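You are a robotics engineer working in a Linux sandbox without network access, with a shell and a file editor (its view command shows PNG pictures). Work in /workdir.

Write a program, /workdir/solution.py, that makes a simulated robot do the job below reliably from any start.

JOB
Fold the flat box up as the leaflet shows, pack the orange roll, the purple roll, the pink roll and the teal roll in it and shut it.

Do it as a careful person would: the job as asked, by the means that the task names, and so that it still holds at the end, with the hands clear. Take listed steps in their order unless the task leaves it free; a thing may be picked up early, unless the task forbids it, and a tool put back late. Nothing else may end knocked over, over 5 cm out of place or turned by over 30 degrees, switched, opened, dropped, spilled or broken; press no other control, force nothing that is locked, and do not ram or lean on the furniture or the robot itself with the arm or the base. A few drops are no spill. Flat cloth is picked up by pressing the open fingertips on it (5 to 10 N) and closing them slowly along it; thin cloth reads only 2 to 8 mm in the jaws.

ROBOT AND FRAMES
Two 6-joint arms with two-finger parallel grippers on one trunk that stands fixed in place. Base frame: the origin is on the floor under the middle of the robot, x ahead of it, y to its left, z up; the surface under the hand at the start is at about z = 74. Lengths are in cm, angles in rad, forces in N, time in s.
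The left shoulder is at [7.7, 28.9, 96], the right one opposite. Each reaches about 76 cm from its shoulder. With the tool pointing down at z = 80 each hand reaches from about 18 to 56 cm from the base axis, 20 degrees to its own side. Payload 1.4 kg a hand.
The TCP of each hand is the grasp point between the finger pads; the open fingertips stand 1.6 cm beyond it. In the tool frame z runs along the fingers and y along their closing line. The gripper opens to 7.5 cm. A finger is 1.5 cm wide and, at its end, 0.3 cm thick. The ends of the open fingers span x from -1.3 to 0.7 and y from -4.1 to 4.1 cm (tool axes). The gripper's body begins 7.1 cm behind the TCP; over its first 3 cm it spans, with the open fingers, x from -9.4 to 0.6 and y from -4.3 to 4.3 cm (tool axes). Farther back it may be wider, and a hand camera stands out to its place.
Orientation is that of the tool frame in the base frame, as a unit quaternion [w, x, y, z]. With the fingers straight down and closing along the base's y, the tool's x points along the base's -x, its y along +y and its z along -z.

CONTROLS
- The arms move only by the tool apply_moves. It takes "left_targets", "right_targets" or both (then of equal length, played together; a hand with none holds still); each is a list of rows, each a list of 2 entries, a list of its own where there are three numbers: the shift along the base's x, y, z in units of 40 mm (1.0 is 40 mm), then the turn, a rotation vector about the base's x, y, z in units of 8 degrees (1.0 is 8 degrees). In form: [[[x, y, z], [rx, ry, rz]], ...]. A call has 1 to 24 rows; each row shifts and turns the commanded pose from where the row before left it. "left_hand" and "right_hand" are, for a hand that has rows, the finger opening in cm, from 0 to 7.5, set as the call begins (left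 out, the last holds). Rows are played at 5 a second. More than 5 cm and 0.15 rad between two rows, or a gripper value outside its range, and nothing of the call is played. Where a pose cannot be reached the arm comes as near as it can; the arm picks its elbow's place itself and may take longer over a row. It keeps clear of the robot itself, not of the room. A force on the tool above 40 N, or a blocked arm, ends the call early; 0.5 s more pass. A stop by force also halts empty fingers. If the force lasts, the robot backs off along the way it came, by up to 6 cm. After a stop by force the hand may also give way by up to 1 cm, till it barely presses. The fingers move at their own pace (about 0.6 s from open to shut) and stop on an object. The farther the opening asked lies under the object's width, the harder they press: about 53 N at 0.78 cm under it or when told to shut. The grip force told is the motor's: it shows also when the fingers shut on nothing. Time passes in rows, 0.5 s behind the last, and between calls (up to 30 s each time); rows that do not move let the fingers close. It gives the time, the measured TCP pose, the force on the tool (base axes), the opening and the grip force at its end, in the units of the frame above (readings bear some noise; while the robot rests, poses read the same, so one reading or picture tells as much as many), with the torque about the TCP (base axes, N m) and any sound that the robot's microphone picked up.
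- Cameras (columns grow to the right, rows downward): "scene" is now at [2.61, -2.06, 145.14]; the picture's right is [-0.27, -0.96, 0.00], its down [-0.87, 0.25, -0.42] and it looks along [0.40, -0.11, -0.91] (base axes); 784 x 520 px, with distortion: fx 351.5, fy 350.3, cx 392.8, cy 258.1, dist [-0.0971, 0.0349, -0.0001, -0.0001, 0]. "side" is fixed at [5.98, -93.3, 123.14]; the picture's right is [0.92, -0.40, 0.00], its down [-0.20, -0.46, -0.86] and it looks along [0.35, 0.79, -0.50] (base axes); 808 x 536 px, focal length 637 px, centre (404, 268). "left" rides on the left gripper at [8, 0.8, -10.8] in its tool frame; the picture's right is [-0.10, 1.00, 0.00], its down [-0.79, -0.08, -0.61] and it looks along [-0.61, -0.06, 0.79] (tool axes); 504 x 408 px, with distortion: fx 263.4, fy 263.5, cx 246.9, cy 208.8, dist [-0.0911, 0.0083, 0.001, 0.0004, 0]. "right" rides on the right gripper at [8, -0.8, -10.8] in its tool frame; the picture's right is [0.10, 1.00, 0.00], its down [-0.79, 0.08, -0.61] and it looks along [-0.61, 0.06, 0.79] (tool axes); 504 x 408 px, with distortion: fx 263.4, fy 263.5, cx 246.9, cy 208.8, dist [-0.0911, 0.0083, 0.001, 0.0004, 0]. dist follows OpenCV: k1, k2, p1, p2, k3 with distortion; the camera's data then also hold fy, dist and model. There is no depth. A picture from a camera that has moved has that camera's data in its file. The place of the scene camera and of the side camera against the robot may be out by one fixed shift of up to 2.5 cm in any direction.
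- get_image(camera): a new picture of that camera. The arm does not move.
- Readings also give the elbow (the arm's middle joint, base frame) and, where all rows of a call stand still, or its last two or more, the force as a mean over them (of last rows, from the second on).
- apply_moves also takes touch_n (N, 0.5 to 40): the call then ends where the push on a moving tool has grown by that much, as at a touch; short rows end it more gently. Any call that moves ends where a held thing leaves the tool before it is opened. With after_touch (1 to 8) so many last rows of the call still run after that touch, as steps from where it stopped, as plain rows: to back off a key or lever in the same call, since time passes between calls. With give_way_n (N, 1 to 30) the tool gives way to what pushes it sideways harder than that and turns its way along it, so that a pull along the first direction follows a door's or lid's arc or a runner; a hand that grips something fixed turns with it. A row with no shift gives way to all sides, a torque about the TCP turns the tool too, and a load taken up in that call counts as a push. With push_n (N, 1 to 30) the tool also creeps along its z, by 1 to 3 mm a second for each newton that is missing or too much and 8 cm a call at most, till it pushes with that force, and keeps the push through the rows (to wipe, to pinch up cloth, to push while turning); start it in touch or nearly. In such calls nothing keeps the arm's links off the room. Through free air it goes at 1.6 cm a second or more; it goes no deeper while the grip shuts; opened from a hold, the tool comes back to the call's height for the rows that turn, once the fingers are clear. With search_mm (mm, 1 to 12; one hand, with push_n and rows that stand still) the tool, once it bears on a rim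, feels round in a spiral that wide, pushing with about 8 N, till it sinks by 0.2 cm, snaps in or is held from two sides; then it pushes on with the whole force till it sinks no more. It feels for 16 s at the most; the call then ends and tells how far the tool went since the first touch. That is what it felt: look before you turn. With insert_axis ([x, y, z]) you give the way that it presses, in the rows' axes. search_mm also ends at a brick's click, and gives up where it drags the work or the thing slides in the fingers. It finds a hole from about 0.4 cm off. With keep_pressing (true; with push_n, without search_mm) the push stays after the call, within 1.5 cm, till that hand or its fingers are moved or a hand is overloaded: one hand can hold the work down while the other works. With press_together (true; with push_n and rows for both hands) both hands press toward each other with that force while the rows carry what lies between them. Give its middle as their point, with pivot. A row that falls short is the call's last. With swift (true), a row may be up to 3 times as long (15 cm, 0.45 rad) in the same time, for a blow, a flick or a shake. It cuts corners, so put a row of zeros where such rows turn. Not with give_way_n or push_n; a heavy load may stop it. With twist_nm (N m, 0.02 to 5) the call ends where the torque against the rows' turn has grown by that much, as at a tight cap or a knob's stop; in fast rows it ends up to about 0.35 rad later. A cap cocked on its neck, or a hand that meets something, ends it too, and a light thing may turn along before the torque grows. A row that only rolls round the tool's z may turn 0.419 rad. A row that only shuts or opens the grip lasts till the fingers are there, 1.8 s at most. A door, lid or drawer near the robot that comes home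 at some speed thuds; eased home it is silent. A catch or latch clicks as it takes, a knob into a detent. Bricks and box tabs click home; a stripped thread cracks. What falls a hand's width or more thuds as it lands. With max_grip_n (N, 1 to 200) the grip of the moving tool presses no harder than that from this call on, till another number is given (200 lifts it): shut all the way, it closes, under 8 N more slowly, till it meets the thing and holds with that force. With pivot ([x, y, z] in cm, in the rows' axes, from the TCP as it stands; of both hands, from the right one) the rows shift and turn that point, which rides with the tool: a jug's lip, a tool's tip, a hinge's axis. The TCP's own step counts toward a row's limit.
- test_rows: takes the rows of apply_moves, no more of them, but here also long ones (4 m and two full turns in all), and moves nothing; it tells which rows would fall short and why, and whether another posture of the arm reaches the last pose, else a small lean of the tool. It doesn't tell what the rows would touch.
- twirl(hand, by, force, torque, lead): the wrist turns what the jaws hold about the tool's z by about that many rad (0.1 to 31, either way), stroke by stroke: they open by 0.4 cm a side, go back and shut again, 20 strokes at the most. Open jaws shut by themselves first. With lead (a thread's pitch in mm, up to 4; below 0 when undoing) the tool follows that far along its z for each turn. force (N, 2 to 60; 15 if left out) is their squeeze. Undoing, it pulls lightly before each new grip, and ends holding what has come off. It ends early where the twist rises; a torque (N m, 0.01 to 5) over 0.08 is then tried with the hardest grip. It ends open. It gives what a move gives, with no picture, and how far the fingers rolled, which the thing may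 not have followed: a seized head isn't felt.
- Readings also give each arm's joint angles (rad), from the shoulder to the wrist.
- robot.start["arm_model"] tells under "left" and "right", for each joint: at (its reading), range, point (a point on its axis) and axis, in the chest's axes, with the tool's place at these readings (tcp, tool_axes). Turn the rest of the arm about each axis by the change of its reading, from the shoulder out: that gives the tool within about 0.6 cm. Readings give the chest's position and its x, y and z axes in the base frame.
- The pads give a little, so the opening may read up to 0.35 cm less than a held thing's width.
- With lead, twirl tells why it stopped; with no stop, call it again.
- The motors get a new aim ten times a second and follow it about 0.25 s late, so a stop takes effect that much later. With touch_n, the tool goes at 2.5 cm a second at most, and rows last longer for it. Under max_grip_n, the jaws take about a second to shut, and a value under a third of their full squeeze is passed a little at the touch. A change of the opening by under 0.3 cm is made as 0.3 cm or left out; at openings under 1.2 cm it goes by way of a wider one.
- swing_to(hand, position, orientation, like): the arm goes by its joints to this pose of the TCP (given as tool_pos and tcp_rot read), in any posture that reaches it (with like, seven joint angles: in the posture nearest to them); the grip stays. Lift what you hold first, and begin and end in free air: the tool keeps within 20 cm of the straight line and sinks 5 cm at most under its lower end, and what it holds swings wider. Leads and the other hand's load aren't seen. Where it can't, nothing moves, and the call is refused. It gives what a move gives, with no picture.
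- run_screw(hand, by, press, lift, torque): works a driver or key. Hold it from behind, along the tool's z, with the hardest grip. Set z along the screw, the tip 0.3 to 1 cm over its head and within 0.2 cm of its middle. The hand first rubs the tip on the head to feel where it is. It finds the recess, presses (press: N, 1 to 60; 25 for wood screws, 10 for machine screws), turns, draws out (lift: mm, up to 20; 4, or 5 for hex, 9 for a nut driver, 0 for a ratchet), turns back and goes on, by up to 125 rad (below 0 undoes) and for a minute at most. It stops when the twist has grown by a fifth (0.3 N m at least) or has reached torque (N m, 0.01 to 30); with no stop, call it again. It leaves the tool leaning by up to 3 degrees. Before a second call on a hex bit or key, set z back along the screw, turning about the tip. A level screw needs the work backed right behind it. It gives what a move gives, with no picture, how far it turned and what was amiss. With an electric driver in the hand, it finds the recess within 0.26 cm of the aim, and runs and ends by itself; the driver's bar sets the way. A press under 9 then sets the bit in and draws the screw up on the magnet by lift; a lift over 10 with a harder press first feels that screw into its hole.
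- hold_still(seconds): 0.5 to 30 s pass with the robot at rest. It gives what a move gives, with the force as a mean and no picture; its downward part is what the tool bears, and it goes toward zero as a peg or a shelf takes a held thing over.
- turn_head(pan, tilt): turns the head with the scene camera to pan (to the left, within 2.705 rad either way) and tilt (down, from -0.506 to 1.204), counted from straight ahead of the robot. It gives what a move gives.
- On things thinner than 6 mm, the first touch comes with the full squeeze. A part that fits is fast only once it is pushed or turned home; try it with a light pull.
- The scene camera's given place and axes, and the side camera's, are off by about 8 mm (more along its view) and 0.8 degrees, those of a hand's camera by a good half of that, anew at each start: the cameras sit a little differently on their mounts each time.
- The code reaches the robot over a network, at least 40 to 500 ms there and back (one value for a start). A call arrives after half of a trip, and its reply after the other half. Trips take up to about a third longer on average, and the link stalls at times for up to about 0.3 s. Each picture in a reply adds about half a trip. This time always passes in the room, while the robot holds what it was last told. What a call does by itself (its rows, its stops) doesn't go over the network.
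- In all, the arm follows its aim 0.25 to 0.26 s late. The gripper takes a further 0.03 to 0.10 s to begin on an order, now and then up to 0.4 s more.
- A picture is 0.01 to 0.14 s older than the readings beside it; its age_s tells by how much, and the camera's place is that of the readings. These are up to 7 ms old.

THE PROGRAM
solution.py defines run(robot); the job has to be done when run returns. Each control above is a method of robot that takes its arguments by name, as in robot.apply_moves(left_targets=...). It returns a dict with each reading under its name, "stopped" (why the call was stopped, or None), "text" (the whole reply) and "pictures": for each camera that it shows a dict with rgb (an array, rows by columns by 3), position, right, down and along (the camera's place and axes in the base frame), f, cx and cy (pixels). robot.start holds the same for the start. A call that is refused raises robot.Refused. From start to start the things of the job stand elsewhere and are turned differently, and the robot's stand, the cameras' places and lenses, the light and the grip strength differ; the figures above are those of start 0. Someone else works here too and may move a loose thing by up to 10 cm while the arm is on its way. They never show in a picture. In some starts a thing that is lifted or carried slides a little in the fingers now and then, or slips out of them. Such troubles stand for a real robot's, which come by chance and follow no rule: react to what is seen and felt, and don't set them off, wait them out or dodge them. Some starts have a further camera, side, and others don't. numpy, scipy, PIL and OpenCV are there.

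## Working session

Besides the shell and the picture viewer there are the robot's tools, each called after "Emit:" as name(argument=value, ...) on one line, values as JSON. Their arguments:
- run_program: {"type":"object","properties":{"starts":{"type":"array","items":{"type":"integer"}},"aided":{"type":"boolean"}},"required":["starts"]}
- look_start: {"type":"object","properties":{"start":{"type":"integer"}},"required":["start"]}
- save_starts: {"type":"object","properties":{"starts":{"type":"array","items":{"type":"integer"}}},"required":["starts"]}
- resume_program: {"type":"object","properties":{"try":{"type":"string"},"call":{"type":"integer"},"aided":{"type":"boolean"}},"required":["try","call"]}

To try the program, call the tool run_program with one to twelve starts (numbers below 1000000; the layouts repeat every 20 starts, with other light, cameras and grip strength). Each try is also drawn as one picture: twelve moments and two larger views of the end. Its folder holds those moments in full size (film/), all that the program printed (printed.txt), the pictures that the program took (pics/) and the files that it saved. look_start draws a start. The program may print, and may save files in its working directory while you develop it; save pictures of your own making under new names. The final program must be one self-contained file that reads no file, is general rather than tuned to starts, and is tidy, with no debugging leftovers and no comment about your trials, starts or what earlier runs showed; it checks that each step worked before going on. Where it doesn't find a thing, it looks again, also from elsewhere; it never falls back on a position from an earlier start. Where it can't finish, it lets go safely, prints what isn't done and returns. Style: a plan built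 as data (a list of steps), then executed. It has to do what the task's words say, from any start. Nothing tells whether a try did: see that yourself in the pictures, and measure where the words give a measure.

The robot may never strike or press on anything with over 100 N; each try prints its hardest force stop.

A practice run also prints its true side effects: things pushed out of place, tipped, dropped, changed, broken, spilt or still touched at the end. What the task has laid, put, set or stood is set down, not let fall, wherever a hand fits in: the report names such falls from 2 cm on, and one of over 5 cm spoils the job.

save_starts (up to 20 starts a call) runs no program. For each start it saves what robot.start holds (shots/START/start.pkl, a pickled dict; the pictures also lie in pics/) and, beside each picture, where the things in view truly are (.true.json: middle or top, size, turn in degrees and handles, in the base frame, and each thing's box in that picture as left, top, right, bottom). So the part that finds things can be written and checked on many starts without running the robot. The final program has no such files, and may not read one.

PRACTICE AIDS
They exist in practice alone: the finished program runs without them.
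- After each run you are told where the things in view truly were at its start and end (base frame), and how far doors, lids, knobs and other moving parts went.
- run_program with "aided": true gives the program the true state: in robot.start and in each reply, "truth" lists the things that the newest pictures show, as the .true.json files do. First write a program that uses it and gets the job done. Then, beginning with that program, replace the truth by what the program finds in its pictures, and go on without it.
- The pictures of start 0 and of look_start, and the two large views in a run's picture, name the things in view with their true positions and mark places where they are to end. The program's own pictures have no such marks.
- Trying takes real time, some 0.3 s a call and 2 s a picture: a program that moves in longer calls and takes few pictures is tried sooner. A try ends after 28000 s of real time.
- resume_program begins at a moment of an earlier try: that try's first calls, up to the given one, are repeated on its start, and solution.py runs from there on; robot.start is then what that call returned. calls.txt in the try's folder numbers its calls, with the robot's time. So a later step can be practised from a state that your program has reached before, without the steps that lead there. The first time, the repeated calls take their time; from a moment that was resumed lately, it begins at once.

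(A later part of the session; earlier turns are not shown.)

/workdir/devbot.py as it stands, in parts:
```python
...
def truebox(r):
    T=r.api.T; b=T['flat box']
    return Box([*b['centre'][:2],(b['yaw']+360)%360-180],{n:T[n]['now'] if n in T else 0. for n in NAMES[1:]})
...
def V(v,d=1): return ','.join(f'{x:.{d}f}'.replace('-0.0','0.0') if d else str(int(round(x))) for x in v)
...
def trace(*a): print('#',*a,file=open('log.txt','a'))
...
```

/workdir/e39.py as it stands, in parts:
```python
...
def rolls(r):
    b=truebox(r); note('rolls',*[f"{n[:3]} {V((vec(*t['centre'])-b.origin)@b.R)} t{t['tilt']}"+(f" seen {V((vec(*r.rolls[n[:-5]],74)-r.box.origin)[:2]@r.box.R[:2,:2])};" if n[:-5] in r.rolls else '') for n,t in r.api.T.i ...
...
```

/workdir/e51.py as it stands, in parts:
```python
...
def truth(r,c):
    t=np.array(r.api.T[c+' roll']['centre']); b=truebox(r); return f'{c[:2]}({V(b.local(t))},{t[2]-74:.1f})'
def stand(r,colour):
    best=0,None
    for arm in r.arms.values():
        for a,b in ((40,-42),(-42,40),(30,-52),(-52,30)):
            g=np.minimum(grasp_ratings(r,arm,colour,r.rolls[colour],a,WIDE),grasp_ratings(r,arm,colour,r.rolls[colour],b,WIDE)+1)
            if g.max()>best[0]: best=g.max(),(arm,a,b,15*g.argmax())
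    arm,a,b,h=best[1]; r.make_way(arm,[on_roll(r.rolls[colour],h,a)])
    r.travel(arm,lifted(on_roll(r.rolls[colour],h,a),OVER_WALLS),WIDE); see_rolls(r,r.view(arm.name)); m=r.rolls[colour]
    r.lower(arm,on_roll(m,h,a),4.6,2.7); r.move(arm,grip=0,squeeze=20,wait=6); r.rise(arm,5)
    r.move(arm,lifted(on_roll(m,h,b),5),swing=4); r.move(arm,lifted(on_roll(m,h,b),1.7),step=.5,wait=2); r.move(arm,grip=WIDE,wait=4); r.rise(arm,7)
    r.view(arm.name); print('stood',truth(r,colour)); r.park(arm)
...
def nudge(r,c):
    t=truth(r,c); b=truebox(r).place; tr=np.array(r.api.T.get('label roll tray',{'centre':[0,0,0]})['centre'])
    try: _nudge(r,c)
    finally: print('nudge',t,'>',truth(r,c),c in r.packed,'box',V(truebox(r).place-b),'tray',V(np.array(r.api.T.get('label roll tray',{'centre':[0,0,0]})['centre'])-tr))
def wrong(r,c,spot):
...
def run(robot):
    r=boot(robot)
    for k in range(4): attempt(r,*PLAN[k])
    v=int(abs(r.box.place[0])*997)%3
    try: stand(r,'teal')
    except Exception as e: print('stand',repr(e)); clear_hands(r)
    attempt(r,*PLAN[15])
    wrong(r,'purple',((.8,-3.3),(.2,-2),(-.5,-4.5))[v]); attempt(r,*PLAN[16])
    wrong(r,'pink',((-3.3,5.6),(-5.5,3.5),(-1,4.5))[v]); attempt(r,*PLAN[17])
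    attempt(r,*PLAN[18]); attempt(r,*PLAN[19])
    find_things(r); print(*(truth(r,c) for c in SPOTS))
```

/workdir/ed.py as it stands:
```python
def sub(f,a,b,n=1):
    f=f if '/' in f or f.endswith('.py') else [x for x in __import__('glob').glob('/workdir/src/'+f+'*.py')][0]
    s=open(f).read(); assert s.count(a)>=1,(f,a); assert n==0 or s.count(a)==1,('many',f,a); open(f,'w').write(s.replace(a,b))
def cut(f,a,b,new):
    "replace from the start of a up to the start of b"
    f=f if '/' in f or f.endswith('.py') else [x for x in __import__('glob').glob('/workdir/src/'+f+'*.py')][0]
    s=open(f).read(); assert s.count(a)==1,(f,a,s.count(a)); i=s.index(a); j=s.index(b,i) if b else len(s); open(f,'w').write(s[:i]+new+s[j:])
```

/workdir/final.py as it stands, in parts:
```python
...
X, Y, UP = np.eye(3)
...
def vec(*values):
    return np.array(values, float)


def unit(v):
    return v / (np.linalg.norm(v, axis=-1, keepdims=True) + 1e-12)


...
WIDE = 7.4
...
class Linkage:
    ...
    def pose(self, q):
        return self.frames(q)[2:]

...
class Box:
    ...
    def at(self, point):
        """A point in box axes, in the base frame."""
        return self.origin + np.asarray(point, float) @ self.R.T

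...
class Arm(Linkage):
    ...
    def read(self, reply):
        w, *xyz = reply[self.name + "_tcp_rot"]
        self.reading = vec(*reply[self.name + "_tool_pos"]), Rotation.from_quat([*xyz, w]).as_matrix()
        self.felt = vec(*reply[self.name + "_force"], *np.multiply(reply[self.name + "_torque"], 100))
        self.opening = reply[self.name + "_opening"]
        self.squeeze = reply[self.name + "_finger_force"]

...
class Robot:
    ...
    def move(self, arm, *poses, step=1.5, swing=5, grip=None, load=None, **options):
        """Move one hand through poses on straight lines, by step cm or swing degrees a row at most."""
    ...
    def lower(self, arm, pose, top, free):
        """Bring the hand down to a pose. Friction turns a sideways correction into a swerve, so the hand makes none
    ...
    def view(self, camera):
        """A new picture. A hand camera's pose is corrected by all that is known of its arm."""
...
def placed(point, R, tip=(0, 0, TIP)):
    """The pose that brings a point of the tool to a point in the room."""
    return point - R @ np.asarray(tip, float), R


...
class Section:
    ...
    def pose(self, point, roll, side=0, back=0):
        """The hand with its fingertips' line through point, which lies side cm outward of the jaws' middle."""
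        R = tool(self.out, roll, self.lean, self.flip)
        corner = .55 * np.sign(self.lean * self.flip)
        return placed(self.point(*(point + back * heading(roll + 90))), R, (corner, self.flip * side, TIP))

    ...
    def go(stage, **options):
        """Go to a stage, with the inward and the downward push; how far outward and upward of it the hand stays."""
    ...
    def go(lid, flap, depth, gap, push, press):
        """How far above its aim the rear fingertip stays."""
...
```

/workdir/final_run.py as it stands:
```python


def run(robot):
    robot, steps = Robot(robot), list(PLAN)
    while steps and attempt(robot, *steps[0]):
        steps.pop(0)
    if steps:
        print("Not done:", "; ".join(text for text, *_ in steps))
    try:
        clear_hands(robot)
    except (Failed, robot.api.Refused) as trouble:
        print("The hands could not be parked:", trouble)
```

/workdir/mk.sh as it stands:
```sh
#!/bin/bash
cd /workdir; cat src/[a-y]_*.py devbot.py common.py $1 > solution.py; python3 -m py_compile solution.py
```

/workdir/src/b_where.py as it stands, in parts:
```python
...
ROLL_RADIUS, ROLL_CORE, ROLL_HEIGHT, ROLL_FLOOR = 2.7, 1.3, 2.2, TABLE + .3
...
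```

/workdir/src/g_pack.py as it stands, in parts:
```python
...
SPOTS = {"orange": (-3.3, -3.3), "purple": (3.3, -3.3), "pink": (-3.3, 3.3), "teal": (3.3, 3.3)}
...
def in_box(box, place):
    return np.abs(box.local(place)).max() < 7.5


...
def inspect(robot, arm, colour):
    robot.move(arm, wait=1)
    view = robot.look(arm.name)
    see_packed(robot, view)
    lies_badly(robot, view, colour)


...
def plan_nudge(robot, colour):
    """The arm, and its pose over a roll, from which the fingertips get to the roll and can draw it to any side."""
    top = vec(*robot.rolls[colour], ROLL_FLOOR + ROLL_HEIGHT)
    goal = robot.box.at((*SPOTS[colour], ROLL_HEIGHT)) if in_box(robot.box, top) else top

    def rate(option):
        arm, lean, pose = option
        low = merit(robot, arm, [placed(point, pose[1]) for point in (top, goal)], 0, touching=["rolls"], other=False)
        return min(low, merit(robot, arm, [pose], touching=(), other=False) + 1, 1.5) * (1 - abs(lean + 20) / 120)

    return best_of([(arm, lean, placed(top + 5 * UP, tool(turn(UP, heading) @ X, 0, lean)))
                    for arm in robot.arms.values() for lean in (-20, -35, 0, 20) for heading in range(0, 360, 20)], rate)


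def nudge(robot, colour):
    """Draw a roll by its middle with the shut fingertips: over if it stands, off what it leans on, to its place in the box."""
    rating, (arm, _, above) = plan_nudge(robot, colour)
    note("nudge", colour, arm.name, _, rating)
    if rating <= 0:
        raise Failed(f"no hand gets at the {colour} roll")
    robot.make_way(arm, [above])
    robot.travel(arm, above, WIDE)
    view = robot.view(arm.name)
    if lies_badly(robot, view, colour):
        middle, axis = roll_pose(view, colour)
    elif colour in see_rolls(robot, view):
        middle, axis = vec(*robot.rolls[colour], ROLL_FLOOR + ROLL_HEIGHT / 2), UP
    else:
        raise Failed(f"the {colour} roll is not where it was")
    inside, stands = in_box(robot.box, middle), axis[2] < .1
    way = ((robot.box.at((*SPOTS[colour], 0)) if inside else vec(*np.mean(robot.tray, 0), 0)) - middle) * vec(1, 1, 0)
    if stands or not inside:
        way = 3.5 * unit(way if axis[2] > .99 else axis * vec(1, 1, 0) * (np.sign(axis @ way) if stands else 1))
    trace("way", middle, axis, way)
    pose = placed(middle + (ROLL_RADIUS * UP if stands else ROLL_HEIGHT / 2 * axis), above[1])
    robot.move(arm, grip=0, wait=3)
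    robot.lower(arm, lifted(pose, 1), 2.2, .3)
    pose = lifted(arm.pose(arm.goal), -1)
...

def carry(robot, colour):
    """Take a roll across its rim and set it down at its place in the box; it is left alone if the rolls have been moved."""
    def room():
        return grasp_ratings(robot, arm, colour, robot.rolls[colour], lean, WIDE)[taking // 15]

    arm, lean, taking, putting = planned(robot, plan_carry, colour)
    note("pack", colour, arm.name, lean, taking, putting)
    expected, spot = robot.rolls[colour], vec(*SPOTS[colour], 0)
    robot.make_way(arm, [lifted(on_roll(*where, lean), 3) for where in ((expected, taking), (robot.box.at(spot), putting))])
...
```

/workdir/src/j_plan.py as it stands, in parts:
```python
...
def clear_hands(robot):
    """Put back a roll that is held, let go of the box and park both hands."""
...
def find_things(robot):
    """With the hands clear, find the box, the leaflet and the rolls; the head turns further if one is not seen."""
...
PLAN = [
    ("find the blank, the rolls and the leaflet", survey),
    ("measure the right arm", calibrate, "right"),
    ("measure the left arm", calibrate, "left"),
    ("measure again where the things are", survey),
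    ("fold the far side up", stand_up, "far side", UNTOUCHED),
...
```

```bash
cd /workdir; export OMP_NUM_THREADS=1 OPENBLAS_NUM_THREADS=1; python3 - <<'E'
from ed import *
cut('g_pack','''    inside, stands = in_box''','def carry(','''    inside, level = in_box(robot.box, middle), unit(axis * vec(1, 1, 0))
    way = ((robot.box.at((*SPOTS[colour], 0)) if inside else vec(*np.mean(robot.tray, 0), 0)) - middle) * vec(1, 1, 0)
    if axis[2] < .1:
        level *= np.sign(level @ way)
        middle, way = middle - 2.6 * level + .6 * UP, 4.2 * level
    elif not inside:
        way = 3 * (level if level.any() else unit(way))
    trace("way", middle, axis, way)
    robot.move(arm, grip=0, wait=3)
    robot.lower(arm, placed(middle, above[1]), 4.5, 2.8)
    p, R = arm.pose(arm.goal)
    robot.move(arm, (p + way + .7 * unit(way), R), (p + way, R), step=.4, wait=1)
    robot.move(arm, (p + way + 6 * UP, R), step=.7)
    robot.move(arm, grip=WIDE, wait=3)
    inspect(robot, arm, colour)


''')
sub('g_pack','''    """Draw a roll by its middle with the shut fingertips: over if it stands, off what it leans on, to its place in the box."""''',
'''    """With the shut fingertips, push a standing roll over, or draw one by its core off what it leans on and to its place.

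    They dip in only lightly: pressed into the core they would wedge.
    """''')
sub('g_pack','top = vec(*robot.rolls[colour], ROLL_FLOOR + ROLL_HEIGHT)','top = vec(*robot.rolls[colour], ROLL_FLOOR + ROLL_HEIGHT / 2)')
sub('g_pack','(*SPOTS[colour], ROLL_HEIGHT))','(*SPOTS[colour], ROLL_HEIGHT / 2))')
sub('g_pack','placed(top + 5 * UP,','placed(top + 6 * UP,')
E
python3 - <<'E'
s=open('/workdir/e51.py').read()
i=s.index("    try: stand(r,'teal')")
s=s[:i]+'''    def go(k):
        for again in range(2):
            try:
                if again: find_things(r)
                return PLAN[k][1](r,*PLAN[k][2:])
            except Failed as e: print(k,e)
    go(15)
    wrong(r,'purple',((1.4,-3.3),(.2,-2),(1,-4.5))[v]); go(16)
    wrong(r,'pink',((-3.3,5.6),(-5.5,3.5),(-1,4.5))[v]); go(17)
    try: stand(r,'teal')
    except Exception as e: print('stand',repr(e)); clear_hands(r)
    go(18); go(19)
    clear_hands(r); r.view('scene'); print(*(truth(r,c) for c in SPOTS))
'''
s=s.replace("((40,-42),(-42,40),(30,-52),(-52,30))","((40,-42),(-42,40),(30,-52),(-52,30),(18,-62),(-62,18))").replace("c in r.packed,'box',V(truebox(r).place-b),'tray',V(np.array(r.api.T.get('label roll tray',{'centre':[0,0,0]})['centre'])-tr))","int(c in r.packed),'%.1f'%np.linalg.norm((truebox(r).place-b)[:2]))").replace("print('nudge',t,'>',","print(t,'>',")
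open('/workdir/e51.py','w').write(s)
E
./mk.sh e51.py; python3 build.py
```

```text
undefined set()
2634 lines; longest 144
```

Emit:
run_program(starts=[0,3,6,14], aided=true)

```text
start 0: the program ran to its end; ended at 631 s after 210 calls; force stops 0; side effects: none; picture: runs/118_start0/film.png
truly, at the start (base frame, cm): flat box middle [30.7, -24.7, 74.1], turned -175.0 degrees; orange roll middle [35.7, 11.8, 75.5], turned -140.0 degrees; flat box inside top [30.7, -24.9, 74.3], turned -175.0 degrees; purple roll middle [35.7, 3.2, 75.5], turned -105.0 degrees; pink roll middle [44.3, 11.8, 75.5], turned -70.0 degrees; teal roll middle [44.3, 3.2, 75.5], turned -35.0 degrees; label roll tray middle [40.0, 7.5, 74.6], turned -90.0 degrees; flat box front wall middle [29.7, -14.1, 74.1], turned to -0.0 degrees (shut 90.0, open 0.0); flat box wall top middle [29.5, -11.9, 74.1], turned to 0.0 degrees (shut 90.0, open 0.0); flat box inner wall middle [29.3, -9.6, 74.1], turned to 0.0 degrees (shut 90.0, open 0.0); flat box right front ear middle [19.7, -14.9, 74.1], turned to 0.0 degrees (shut 90.0, open 0.0); flat box right side middle [20.6, -25.6, 74.1], turned to 0.0 degrees (shut 90.0, open 0.0); flat box left front ear middle [39.8, -13.1, 74.1], turned to 0.0 degrees (shut 90.0, open 0.0); flat box left side middle [40.8, -23.8, 74.1], turned to 0.0 degrees (shut 90.0, open 0.0); flat box back wall middle [31.7, -35.3, 74.1], turned to -0.0 degrees (shut 90.0, open 0.0); flat box right back ear middle [21.6, -36.1, 74.1], turned to 0.0 degrees (shut 90.0, open 0.0)
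truly, at the end (base frame, cm): flat box middle [30.8, -25.1, 74.1], turned -175.0 degrees; orange roll middle [28.5, -28.5, 75.4], turned 178.0 degrees; flat box inside top [30.8, -25.2, 74.3], turned -175.0 degrees; purple roll middle [34.5, -27.9, 75.4], turned -157.0 degrees; pink roll middle [27.8, -21.6, 75.4], turned -70.0 degrees; teal roll middle [33.2, -22.4, 75.4], turned 94.0 degrees; flat box right lid wing middle [23.5, -46.8, 74.2], turned to 0.0 degrees (shut 90.0, open 0.0); flat box lid flap middle [33.5, -55.3, 74.1], turned to 0.0 degrees (shut 90.0, open 0.0); flat box lid middle [32.7, -45.7, 74.2], turned to -0.0 degrees (shut 90.0, open 0.0); door lever middle [8.9, 57.2, 102.1], turned to -0.0 degrees (shut 0.0, open 40.0); flat box right back ear middle [21.7, -36.5, 74.2], turned to 0.0 degrees (shut 90.0, open 0.0); flat box back wall middle [31.8, -35.6, 74.2], turned to 0.0 degrees (shut 90.0, open 0.0); flat box left lid wing middle [41.8, -45.1, 74.2], turned to 0.0 degrees (shut 90.0, open 0.0); label roll tray middle [41.2, 8.9, 74.6], turned -82.0 degrees; flat box right side middle [20.7, -26.0, 74.2], turned to 0.0 degrees (shut 90.0, open 0.0); flat box left back ear middle [41.8, -34.7, 74.2], turned to 0.0 degrees (shut 90.0, open 0.0)
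truly, parts that move: flat box front wall turns from 90 (shut) to 0 (open) degrees: -0 at the start, -0 to -0 on the way, 0 at the end; flat box wall top turns from 90 (shut) to 0 (open) degrees: 0 at the start, 0 to 0 on the way, -0 at the end; flat box inner wall turns from 90 (shut) to 0 (open) degrees: 0 at the start, 0 to 0 on the way, -0 at the end; flat box right front ear turns from 90 (shut) to 0 (open) degrees: 0 at the start, 0 to 0 on the way, 0 at the end; flat box right side turns from 90 (shut) to 0 (open) degrees: 0 at the start, 0 to 0 on the way, 0 at the end; flat box left front ear turns from 90 (shut) to 0 (open) degrees: 0 at the start, 0 to 0 on the way, 0 at the end; flat box left side turns from 90 (shut) to 0 (open) degrees: 0 at the start, 0 to 0 on the way, 0 at the end; flat box back wall turns from 90 (shut) to 0 (open) degrees: -0 at the start, -0 to -0 on the way, 0 at the end
15 the orange roll slipped
pu(2.1,-3.2,2.6) > pu(2.3,-3.1,2.6) 0 0.0
pu(2.3,-3.1,2.6) > pu(3.5,-2.7,1.4) 1 0.0
pi(-3.4,5.9,1.4) > pi(-2.7,3.6,1.4) 1 0.3
stood te(16.6,26.8,3.1)
te(16.6,26.8,3.1) > te(18.4,29.8,3.0) 0 0.0
te(18.4,29.8,3.0) > te(16.1,26.7,1.9) 0 0.0
te(16.1,26.7,1.9) > te(14.1,29.0,1.5) 0 0.0
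or(-2.6,-3.2,1.4) pu(3.4,-3.1,1.4) pi(-2.7,3.7,1.4) te(2.6,2.5,1.4)

start 3: the program ran to its end; ended at 781 s after 281 calls; force stops 0; side effects: none; picture: runs/118_start3/film.png
truly, at the start (base frame, cm): flat box middle [50.1, -17.1, 74.1], turned 174.0 degrees; orange roll middle [40.7, 26.8, 75.5], turned -140.0 degrees; flat box inside top [50.1, -17.3, 74.3], turned 174.0 degrees; purple roll middle [40.7, 18.2, 75.5], turned -105.0 degrees; pink roll middle [49.3, 26.8, 75.5], turned -70.0 degrees; teal roll middle [49.3, 18.2, 75.5], turned -35.0 degrees; label roll tray middle [45.0, 22.5, 74.6], turned -90.0 degrees; flat box right front ear middle [41.2, -5.4, 74.1], turned to 0.0 degrees (shut 90.0, open 0.0); flat box right side middle [40.1, -16.1, 74.1], turned to 0.0 degrees (shut 90.0, open 0.0); flat box right back ear middle [39.0, -26.6, 74.1], turned to 0.0 degrees (shut 90.0, open 0.0); flat box front wall middle [51.2, -6.6, 74.1], turned to -0.0 degrees (shut 90.0, open 0.0); flat box wall top middle [51.5, -4.3, 74.1], turned to 0.0 degrees (shut 90.0, open 0.0); flat box inner wall middle [51.7, -2.1, 74.1], turned to 0.0 degrees (shut 90.0, open 0.0); flat box back wall middle [49.0, -27.7, 74.1], turned to -0.0 degrees (shut 90.0, open 0.0); flat box right lid wing middle [38.8, -37.1, 74.1], turned to 0.0 degrees (shut 90.0, open 0.0); flat box left front ear middle [61.3, -7.5, 74.1], turned to 0.0 degrees (shut 90.0, open 0.0)
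truly, at the end (base frame, cm): flat box middle [45.3, -16.1, 74.1], turned -177.0 degrees; orange roll middle [41.8, -19.7, 75.4], turned -100.0 degrees; flat box inside top [45.3, -16.2, 74.3], turned -177.0 degrees; purple roll middle [45.1, -17.8, 76.9], turned 170.0 degrees; pink roll middle [41.6, -12.7, 75.4], turned 10.0 degrees; teal roll middle [48.3, -12.5, 75.4], turned -24.0 degrees; label roll tray middle [45.2, 23.4, 74.6], turned -88.0 degrees; flat box right lid wing middle [37.3, -37.5, 74.2], turned to 0.0 degrees (shut 90.0, open 0.0); flat box lid flap middle [47.0, -46.4, 74.1], turned to -0.0 degrees (shut 90.0, open 0.0); flat box lid middle [46.5, -36.8, 74.2], turned to -0.0 degrees (shut 90.0, open 0.0); flat box right back ear middle [35.8, -27.2, 74.2], turned to 0.0 degrees (shut 90.0, open 0.0); door lever middle [13.9, 72.2, 102.1], turned to -0.0 degrees (shut 0.0, open 40.0)
truly, parts that move: flat box right front ear turns from 90 (shut) to 0 (open) degrees: 0 at the start, 0 to 0 on the way, 0 at the end; flat box right side turns from 90 (shut) to 0 (open) degrees: 0 at the start, 0 to 0 on the way, 0 at the end; flat box right back ear turns from 90 (shut) to 0 (open) degrees: 0 at the start, 0 to 0 on the way, 0 at the end; flat box front wall turns from 90 (shut) to 0 (open) degrees: -0 at the start, -0 to -0 on the way, 0 at the end; flat box wall top turns from 90 (shut) to 0 (open) degrees: 0 at the start, 0 to 0 on the way, -0 at the end; flat box inner wall turns from 90 (shut) to 0 (open) degrees: 0 at the start, 0 to 0 on the way, 0 at the end; flat box back wall turns from 90 (shut) to 0 (open) degrees: -0 at the start, -0 to -0 on the way, 0 at the end; flat box right lid wing turns from 90 (shut) to 0 (open) degrees: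 0 at the start, 0 to 0 on the way, 0 at the end
pu(0.1,-0.4,2.8) > pu(0.2,-1.0,2.8) 0 0.1
pu(0.2,-1.0,2.8) > pu(0.1,-1.6,2.8) 0 0.0
pu(0.1,-1.6,2.8) > pu(0.2,-1.6,2.8) 0 0.1
pu(0.2,-1.6,2.8) > pu(0.1,-1.6,2.8) 0 0.0
pi(-5.3,3.3,1.4) > pi(-3.6,3.5,1.4) 1 0.2
stood te(0.3,36.5,3.1)
te(5.4,34.4,3.1) > te(6.5,38.8,1.5) 0 0.0
pu(0.0,-1.6,2.8) > pu(-0.1,-1.6,2.9) 0 0.0
pu(-0.1,-1.6,2.9) > pu(-0.1,-1.6,2.9) 0 0.0
pu(-0.1,-1.6,2.9) > pu(-0.2,-1.6,2.9) 0 0.0
pu(-0.2,-1.6,2.9) > pu(-0.3,-1.7,2.9) 0 0.0
or(-3.7,-3.4,1.4) pu(-0.3,-1.7,2.9) pi(-3.5,3.6,1.4) te(3.2,3.4,1.4)

start 6: the program ran to its end; ended at 487 s after 182 calls; force stops 0; side effects: none; picture: runs/118_start6/film.png
truly, at the start (base frame, cm): flat box middle [32.9, -22.8, 74.1], turned -164.0 degrees; orange roll middle [31.2, 13.1, 75.5], turned -143.0 degrees; flat box inside top [33.0, -23.0, 74.3], turned -164.0 degrees; purple roll middle [30.8, 4.5, 75.5], turned -108.0 degrees; pink roll middle [39.8, 12.7, 75.5], turned -73.0 degrees; teal roll middle [39.4, 4.1, 75.5], turned -38.0 degrees; label roll tray middle [35.3, 8.6, 74.6], turned -93.0 degrees; flat box front wall middle [29.9, -12.6, 74.1], turned to -0.0 degrees (shut 90.0, open 0.0); flat box wall top middle [29.3, -10.4, 74.1], turned to 0.0 degrees (shut 90.0, open 0.0); flat box inner wall middle [28.7, -8.3, 74.1], turned to 0.0 degrees (shut 90.0, open 0.0); flat box right front ear middle [20.2, -15.4, 74.1], turned to 0.0 degrees (shut 90.0, open 0.0); flat box left front ear middle [39.6, -9.7, 74.1], turned to 0.0 degrees (shut 90.0, open 0.0); flat box right side middle [23.2, -25.7, 74.1], turned to 0.0 degrees (shut 90.0, open 0.0); flat box left side middle [42.6, -20.0, 74.1], turned to 0.0 degrees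 (shut 90.0, open 0.0); flat box back wall middle [35.9, -33.0, 74.1], turned to -0.0 degrees (shut 90.0, open 0.0); flat box right back ear middle [26.2, -35.8, 74.1], turned to 0.0 degrees (shut 90.0, open 0.0)
truly, at the end (base frame, cm): flat box middle [33.0, -23.0, 74.1], turned -164.0 degrees; orange roll middle [31.4, -27.0, 75.4], turned 169.0 degrees; flat box inside top [33.0, -23.2, 74.3], turned -164.0 degrees; purple roll middle [36.9, -24.8, 75.4], turned -168.0 degrees; pink roll middle [29.1, -20.5, 75.4], turned -70.0 degrees; teal roll middle [35.5, -19.0, 75.4], turned 26.0 degrees; flat box right lid wing middle [30.1, -45.7, 74.2], turned to 0.0 degrees (shut 90.0, open 0.0); flat box right back ear middle [26.3, -36.0, 74.2], turned to 0.0 degrees (shut 90.0, open 0.0); flat box lid flap middle [41.6, -52.2, 74.1], turned to 0.0 degrees (shut 90.0, open 0.0); flat box lid middle [38.9, -42.9, 74.2], turned to -0.0 degrees (shut 90.0, open 0.0); flat box back wall middle [36.0, -33.2, 74.2], turned to 0.0 degrees (shut 90.0, open 0.0); label roll tray middle [35.3, 8.3, 74.6], turned -92.0 degrees; flat box right side middle [23.3, -25.9, 74.2], turned to 0.0 degrees (shut 90.0, open 0.0); flat box left lid wing middle [47.7, -40.5, 74.2], turned to 0.0 degrees (shut 90.0, open 0.0); flat box left back ear middle [45.6, -30.3, 74.2], turned to 0.0 degrees (shut 90.0, open 0.0)
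truly, parts that move: flat box front wall turns from 90 (shut) to 0 (open) degrees: -0 at the start, -0 to -0 on the way, 0 at the end; flat box wall top turns from 90 (shut) to 0 (open) degrees: 0 at the start, 0 to 0 on the way, -0 at the end; flat box inner wall turns from 90 (shut) to 0 (open) degrees: 0 at the start, 0 to 0 on the way, -0 at the end; flat box right front ear turns from 90 (shut) to 0 (open) degrees: 0 at the start, 0 to 0 on the way, 0 at the end; flat box left front ear turns from 90 (shut) to 0 (open) degrees: 0 at the start, 0 to 0 on the way, 0 at the end; flat box right side turns from 90 (shut) to 0 (open) degrees: 0 at the start, 0 to 0 on the way, 0 at the end; flat box left side turns from 90 (shut) to 0 (open) degrees: 0 at the start, 0 to 0 on the way, 0 at the end; flat box back wall turns from 90 (shut) to 0 (open) degrees: -0 at the start, -0 to -0 on the way, 0 at the end
pu(2.4,-3.4,2.6) > pu(2.7,-3.3,2.5) 0 0.0
pu(2.7,-3.3,2.5) > pu(3.3,-2.8,1.4) 1 0.0
pi(-3.3,5.7,1.4) > pi(-3.1,3.5,1.4) 1 0.2
stood te(13.0,24.6,3.1)
te(13.0,24.6,3.1) > te(15.4,24.9,3.0) 0 0.0
te(15.4,24.9,3.0) > te(11.7,25.6,1.5) 0 0.0
or(-2.6,-3.4,1.4) pu(3.3,-2.8,1.4) pi(-3.1,3.5,1.4) te(3.5,3.2,1.4)

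start 14: the program ran to its end; ended at 652 s after 233 calls; force stops 0; side effects: none; picture: runs/118_start14/film.png
truly, at the start (base frame, cm): flat box middle [35.2, -19.3, 74.1], turned 147.0 degrees; orange roll middle [31.4, 14.2, 75.5], turned -146.0 degrees; flat box inside top [35.1, -19.4, 74.3], turned 147.0 degrees; purple roll middle [30.5, 5.6, 75.5], turned -111.0 degrees; pink roll middle [40.0, 13.2, 75.5], turned -76.0 degrees; teal roll middle [39.0, 4.7, 75.5], turned -41.0 degrees; label roll tray middle [35.2, 9.4, 74.6], turned -96.0 degrees; flat box right front ear middle [32.5, -4.8, 74.1], turned to 0.0 degrees (shut 90.0, open 0.0); flat box right side middle [26.7, -13.8, 74.1], turned to 0.0 degrees (shut 90.0, open 0.0); flat box front wall middle [40.9, -10.3, 74.1], turned to -0.0 degrees (shut 90.0, open 0.0); flat box inner wall middle [43.4, -6.5, 74.1], turned to 0.0 degrees (shut 90.0, open 0.0); flat box right back ear middle [21.0, -22.7, 74.1], turned to 0.0 degrees (shut 90.0, open 0.0); flat box wall top middle [42.2, -8.4, 74.1], turned to 0.0 degrees (shut 90.0, open 0.0); flat box back wall middle [29.5, -28.2, 74.1], turned to -0.0 degrees (shut 90.0, open 0.0); flat box left side middle [43.7, -24.7, 74.1], turned to 0.0 degrees (shut 90.0, open 0.0); flat box left front ear middle [49.5, -15.7, 74.1], turned to 0.0 degrees (shut 90.0, open 0.0)
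truly, at the end (base frame, cm): flat box middle [35.1, -19.3, 74.1], turned 147.0 degrees; orange roll middle [30.0, -19.8, 75.4], turned 173.0 degrees; flat box inside top [35.0, -19.5, 74.3], turned 147.0 degrees; purple roll middle [33.8, -20.7, 76.8], turned -142.0 degrees; pink roll middle [33.6, -14.3, 75.4], turned -30.0 degrees; teal roll middle [39.6, -18.1, 75.4], turned 15.0 degrees; flat box lid flap middle [18.7, -44.9, 74.1], turned to 0.0 degrees (shut 90.0, open 0.0); flat box left lid wing middle [31.5, -41.9, 74.2], turned to 0.0 degrees (shut 90.0, open 0.0); flat box lid middle [23.9, -36.8, 74.2], turned to -0.0 degrees (shut 90.0, open 0.0); door lever middle [3.9, 57.2, 102.1], turned to -0.0 degrees (shut 0.0, open 40.0); flat box right lid wing middle [16.0, -32.0, 74.2], turned to 0.0 degrees (shut 90.0, open 0.0); flat box left back ear middle [37.9, -33.6, 74.2], turned to 0.0 degrees (shut 90.0, open 0.0); flat box back wall middle [29.3, -28.3, 74.2], turned to 0.0 degrees (shut 90.0, open 0.0); label roll tray middle [35.2, 9.4, 74.6], turned -96.0 degrees; flat box right back ear middle [20.9, -22.7, 74.2], turned to 0.0 degrees (shut 90.0, open 0.0)
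truly, parts that move: flat box right front ear turns from 90 (shut) to 0 (open) degrees: 0 at the start, 0 to 0 on the way, 0 at the end; flat box right side turns from 90 (shut) to 0 (open) degrees: 0 at the start, 0 to 0 on the way, 0 at the end; flat box front wall turns from 90 (shut) to 0 (open) degrees: -0 at the start, -0 to -0 on the way, 0 at the end; flat box inner wall turns from 90 (shut) to 0 (open) degrees: 0 at the start, 0 to 0 on the way, 0 at the end; flat box right back ear turns from 90 (shut) to 0 (open) degrees: 0 at the start, 0 to 0 on the way, 0 at the end; flat box wall top turns from 90 (shut) to 0 (open) degrees: 0 at the start, 0 to 0 on the way, 0 at the end; flat box back wall turns from 90 (shut) to 0 (open) degrees: -0 at the start, -0 to -0 on the way, 0 at the end; flat box left side turns from 90 (shut) to 0 (open) degrees: 0 at the start, 0 to 0 on the way, 0 at the end
pu(0.5,-1.6,2.8) > pu(0.6,-2.0,2.9) 0 0.0
pu(0.6,-2.0,2.9) > pu(0.6,-2.0,2.9) 0 0.1
pu(0.6,-2.0,2.9) > pu(0.5,-2.1,2.9) 0 0.0
pu(0.5,-2.1,2.9) > pu(0.4,-2.1,2.9) 0 0.2
pi(-5.7,3.6,1.4) > pi(-3.8,3.3,1.4) 1 0.4
stood te(-10.6,22.1,3.1)
te(-10.6,22.1,3.1) > te(-9.9,26.0,1.5) 0 0.0
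pu(0.4,-2.1,2.9) > pu(0.3,-2.1,2.9) 0 0.0
pu(0.3,-2.1,2.9) > pu(0.2,-2.0,2.9) 0 0.1
pu(0.2,-2.0,2.9) > pu(0.1,-2.2,2.9) 0 0.1
pu(0.1,-2.2,2.9) > pu(-0.3,-1.9,2.8) 0 0.0
or(-4.0,-3.2,1.4) pu(-0.3,-1.9,2.8) pi(-4.0,3.4,1.4) te(3.1,3.5,1.4)
```

```bash
cd /workdir; export OMP_NUM_THREADS=1 OPENBLAS_NUM_THREADS=1; python3 - <<'E'
from ed import *
cut('g_pack','''    inside, level = in_box''','''    robot.move(arm, grip=0, wait=3)
    robot.lower(arm, placed(middle''','''    inside, level = in_box(robot.box, middle), unit(axis * vec(1, 1, 0))
    if .1 < axis[2] < .99:
        middle = vec(*(middle + ROLL_HEIGHT / 2 * axis)[:2], ROLL_FLOOR + ROLL_HEIGHT / 2)
    way = ((robot.box.at((*SPOTS[colour], 0)) if inside else vec(*np.mean(robot.tray, 0), 0)) - middle) * vec(1, 1, 0)
    if axis[2] < .1:
        level *= np.sign(level @ way)
        middle, way = middle - 2.6 * level + .6 * UP, 4.2 * level
    elif not inside:
        way = 3 * (level if level.any() else unit(way))
    trace("way", middle, axis, way)
''')
sub('g_pack','robot.lower(arm, placed(middle, above[1]), 4.5, 2.8)','robot.lower(arm, placed(middle, above[1]), 5.4, 3.8)')
s=open('/workdir/e51.py').read()
i=s.index("    wrong(r,'purple'"); j=s.index("    clear_hands(r); r.view('scene')")
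s=s[:i]+'''    wrong(r,'purple',((.8,-3.3),(.2,-2),(.6,-4.5))[v]); go(16); go(17)
    wrong(r,'teal',((.5,4),(3.3,.7),(.5,2))[v]); go(18); go(19)
'''+s[j:]
open('/workdir/e51.py','w').write(s)
E
./mk.sh e51.py; python3 build.py; grep -E "^# (way|pose)" runs/118_start14/log.txt | grep -B1 way | grep -v "^--" | cut -c1-120 | head -8;  grep -E "^# (way|pose)" runs/118_start0/log.txt | grep -B1 way | grep -v "^--" | cut -c1-120 | tail -6
```

```text
undefined set()
2636 lines; longest 144
# pose (np.float64(0.7604113110539846), (array([ 34.27, -21.03,  76.99]), array([ 0.68, -0.18,  0.71])))
# way [ 34.27 -21.03  76.99] [ 0.68 -0.18  0.71] [ 1.6  -3.36 -0.  ]
# pose (np.float64(0.7782193958664547), (array([ 33.99, -21.32,  76.99]), array([ 0.61, -0.35,  0.71])))
# way [ 33.99 -21.32  76.99] [ 0.61 -0.35  0.71] [ 1.77 -2.9  -0.  ]
# pose (np.float64(0.7761550716941051), (array([ 33.93, -21.36,  76.99]), array([ 0.61, -0.35,  0.71])))
# way [ 33.93 -21.36  76.99] [ 0.61 -0.35  0.71] [ 1.77 -2.84 -0.  ]
# pose (np.float64(0.770054873268879), (array([ 33.76, -21.22,  76.99]), array([ 0.61, -0.35,  0.71])))
# way [ 33.76 -21.22  76.99] [ 0.61 -0.35  0.71] [ 1.88 -2.95 -0.  ]
# pose (np.float64(0.8355875636746882), (array([44.27,  3.49, 77.  ]), array([0.5 , 0.87, 0.  ])))
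# way [42.97  1.24 77.6 ] [0.5  0.87 0.  ] [2.1  3.64 0.  ]
# pose (np.float64(0.8088262223036073), (array([45.81,  6.68, 77.  ]), array([0.5 , 0.87, 0.  ])))
# way [47.11  8.93 77.6 ] [0.5  0.87 0.  ] [-2.1  -3.64 -0.  ]
# pose (np.float64(0.8145583934490155), (array([44.08,  3.04, 75.4 ]), array([0., 0., 1.])))
# way [44.06  2.78 75.4 ] [0. 0. 1.] [-1.9   2.32 -0.  ]
```

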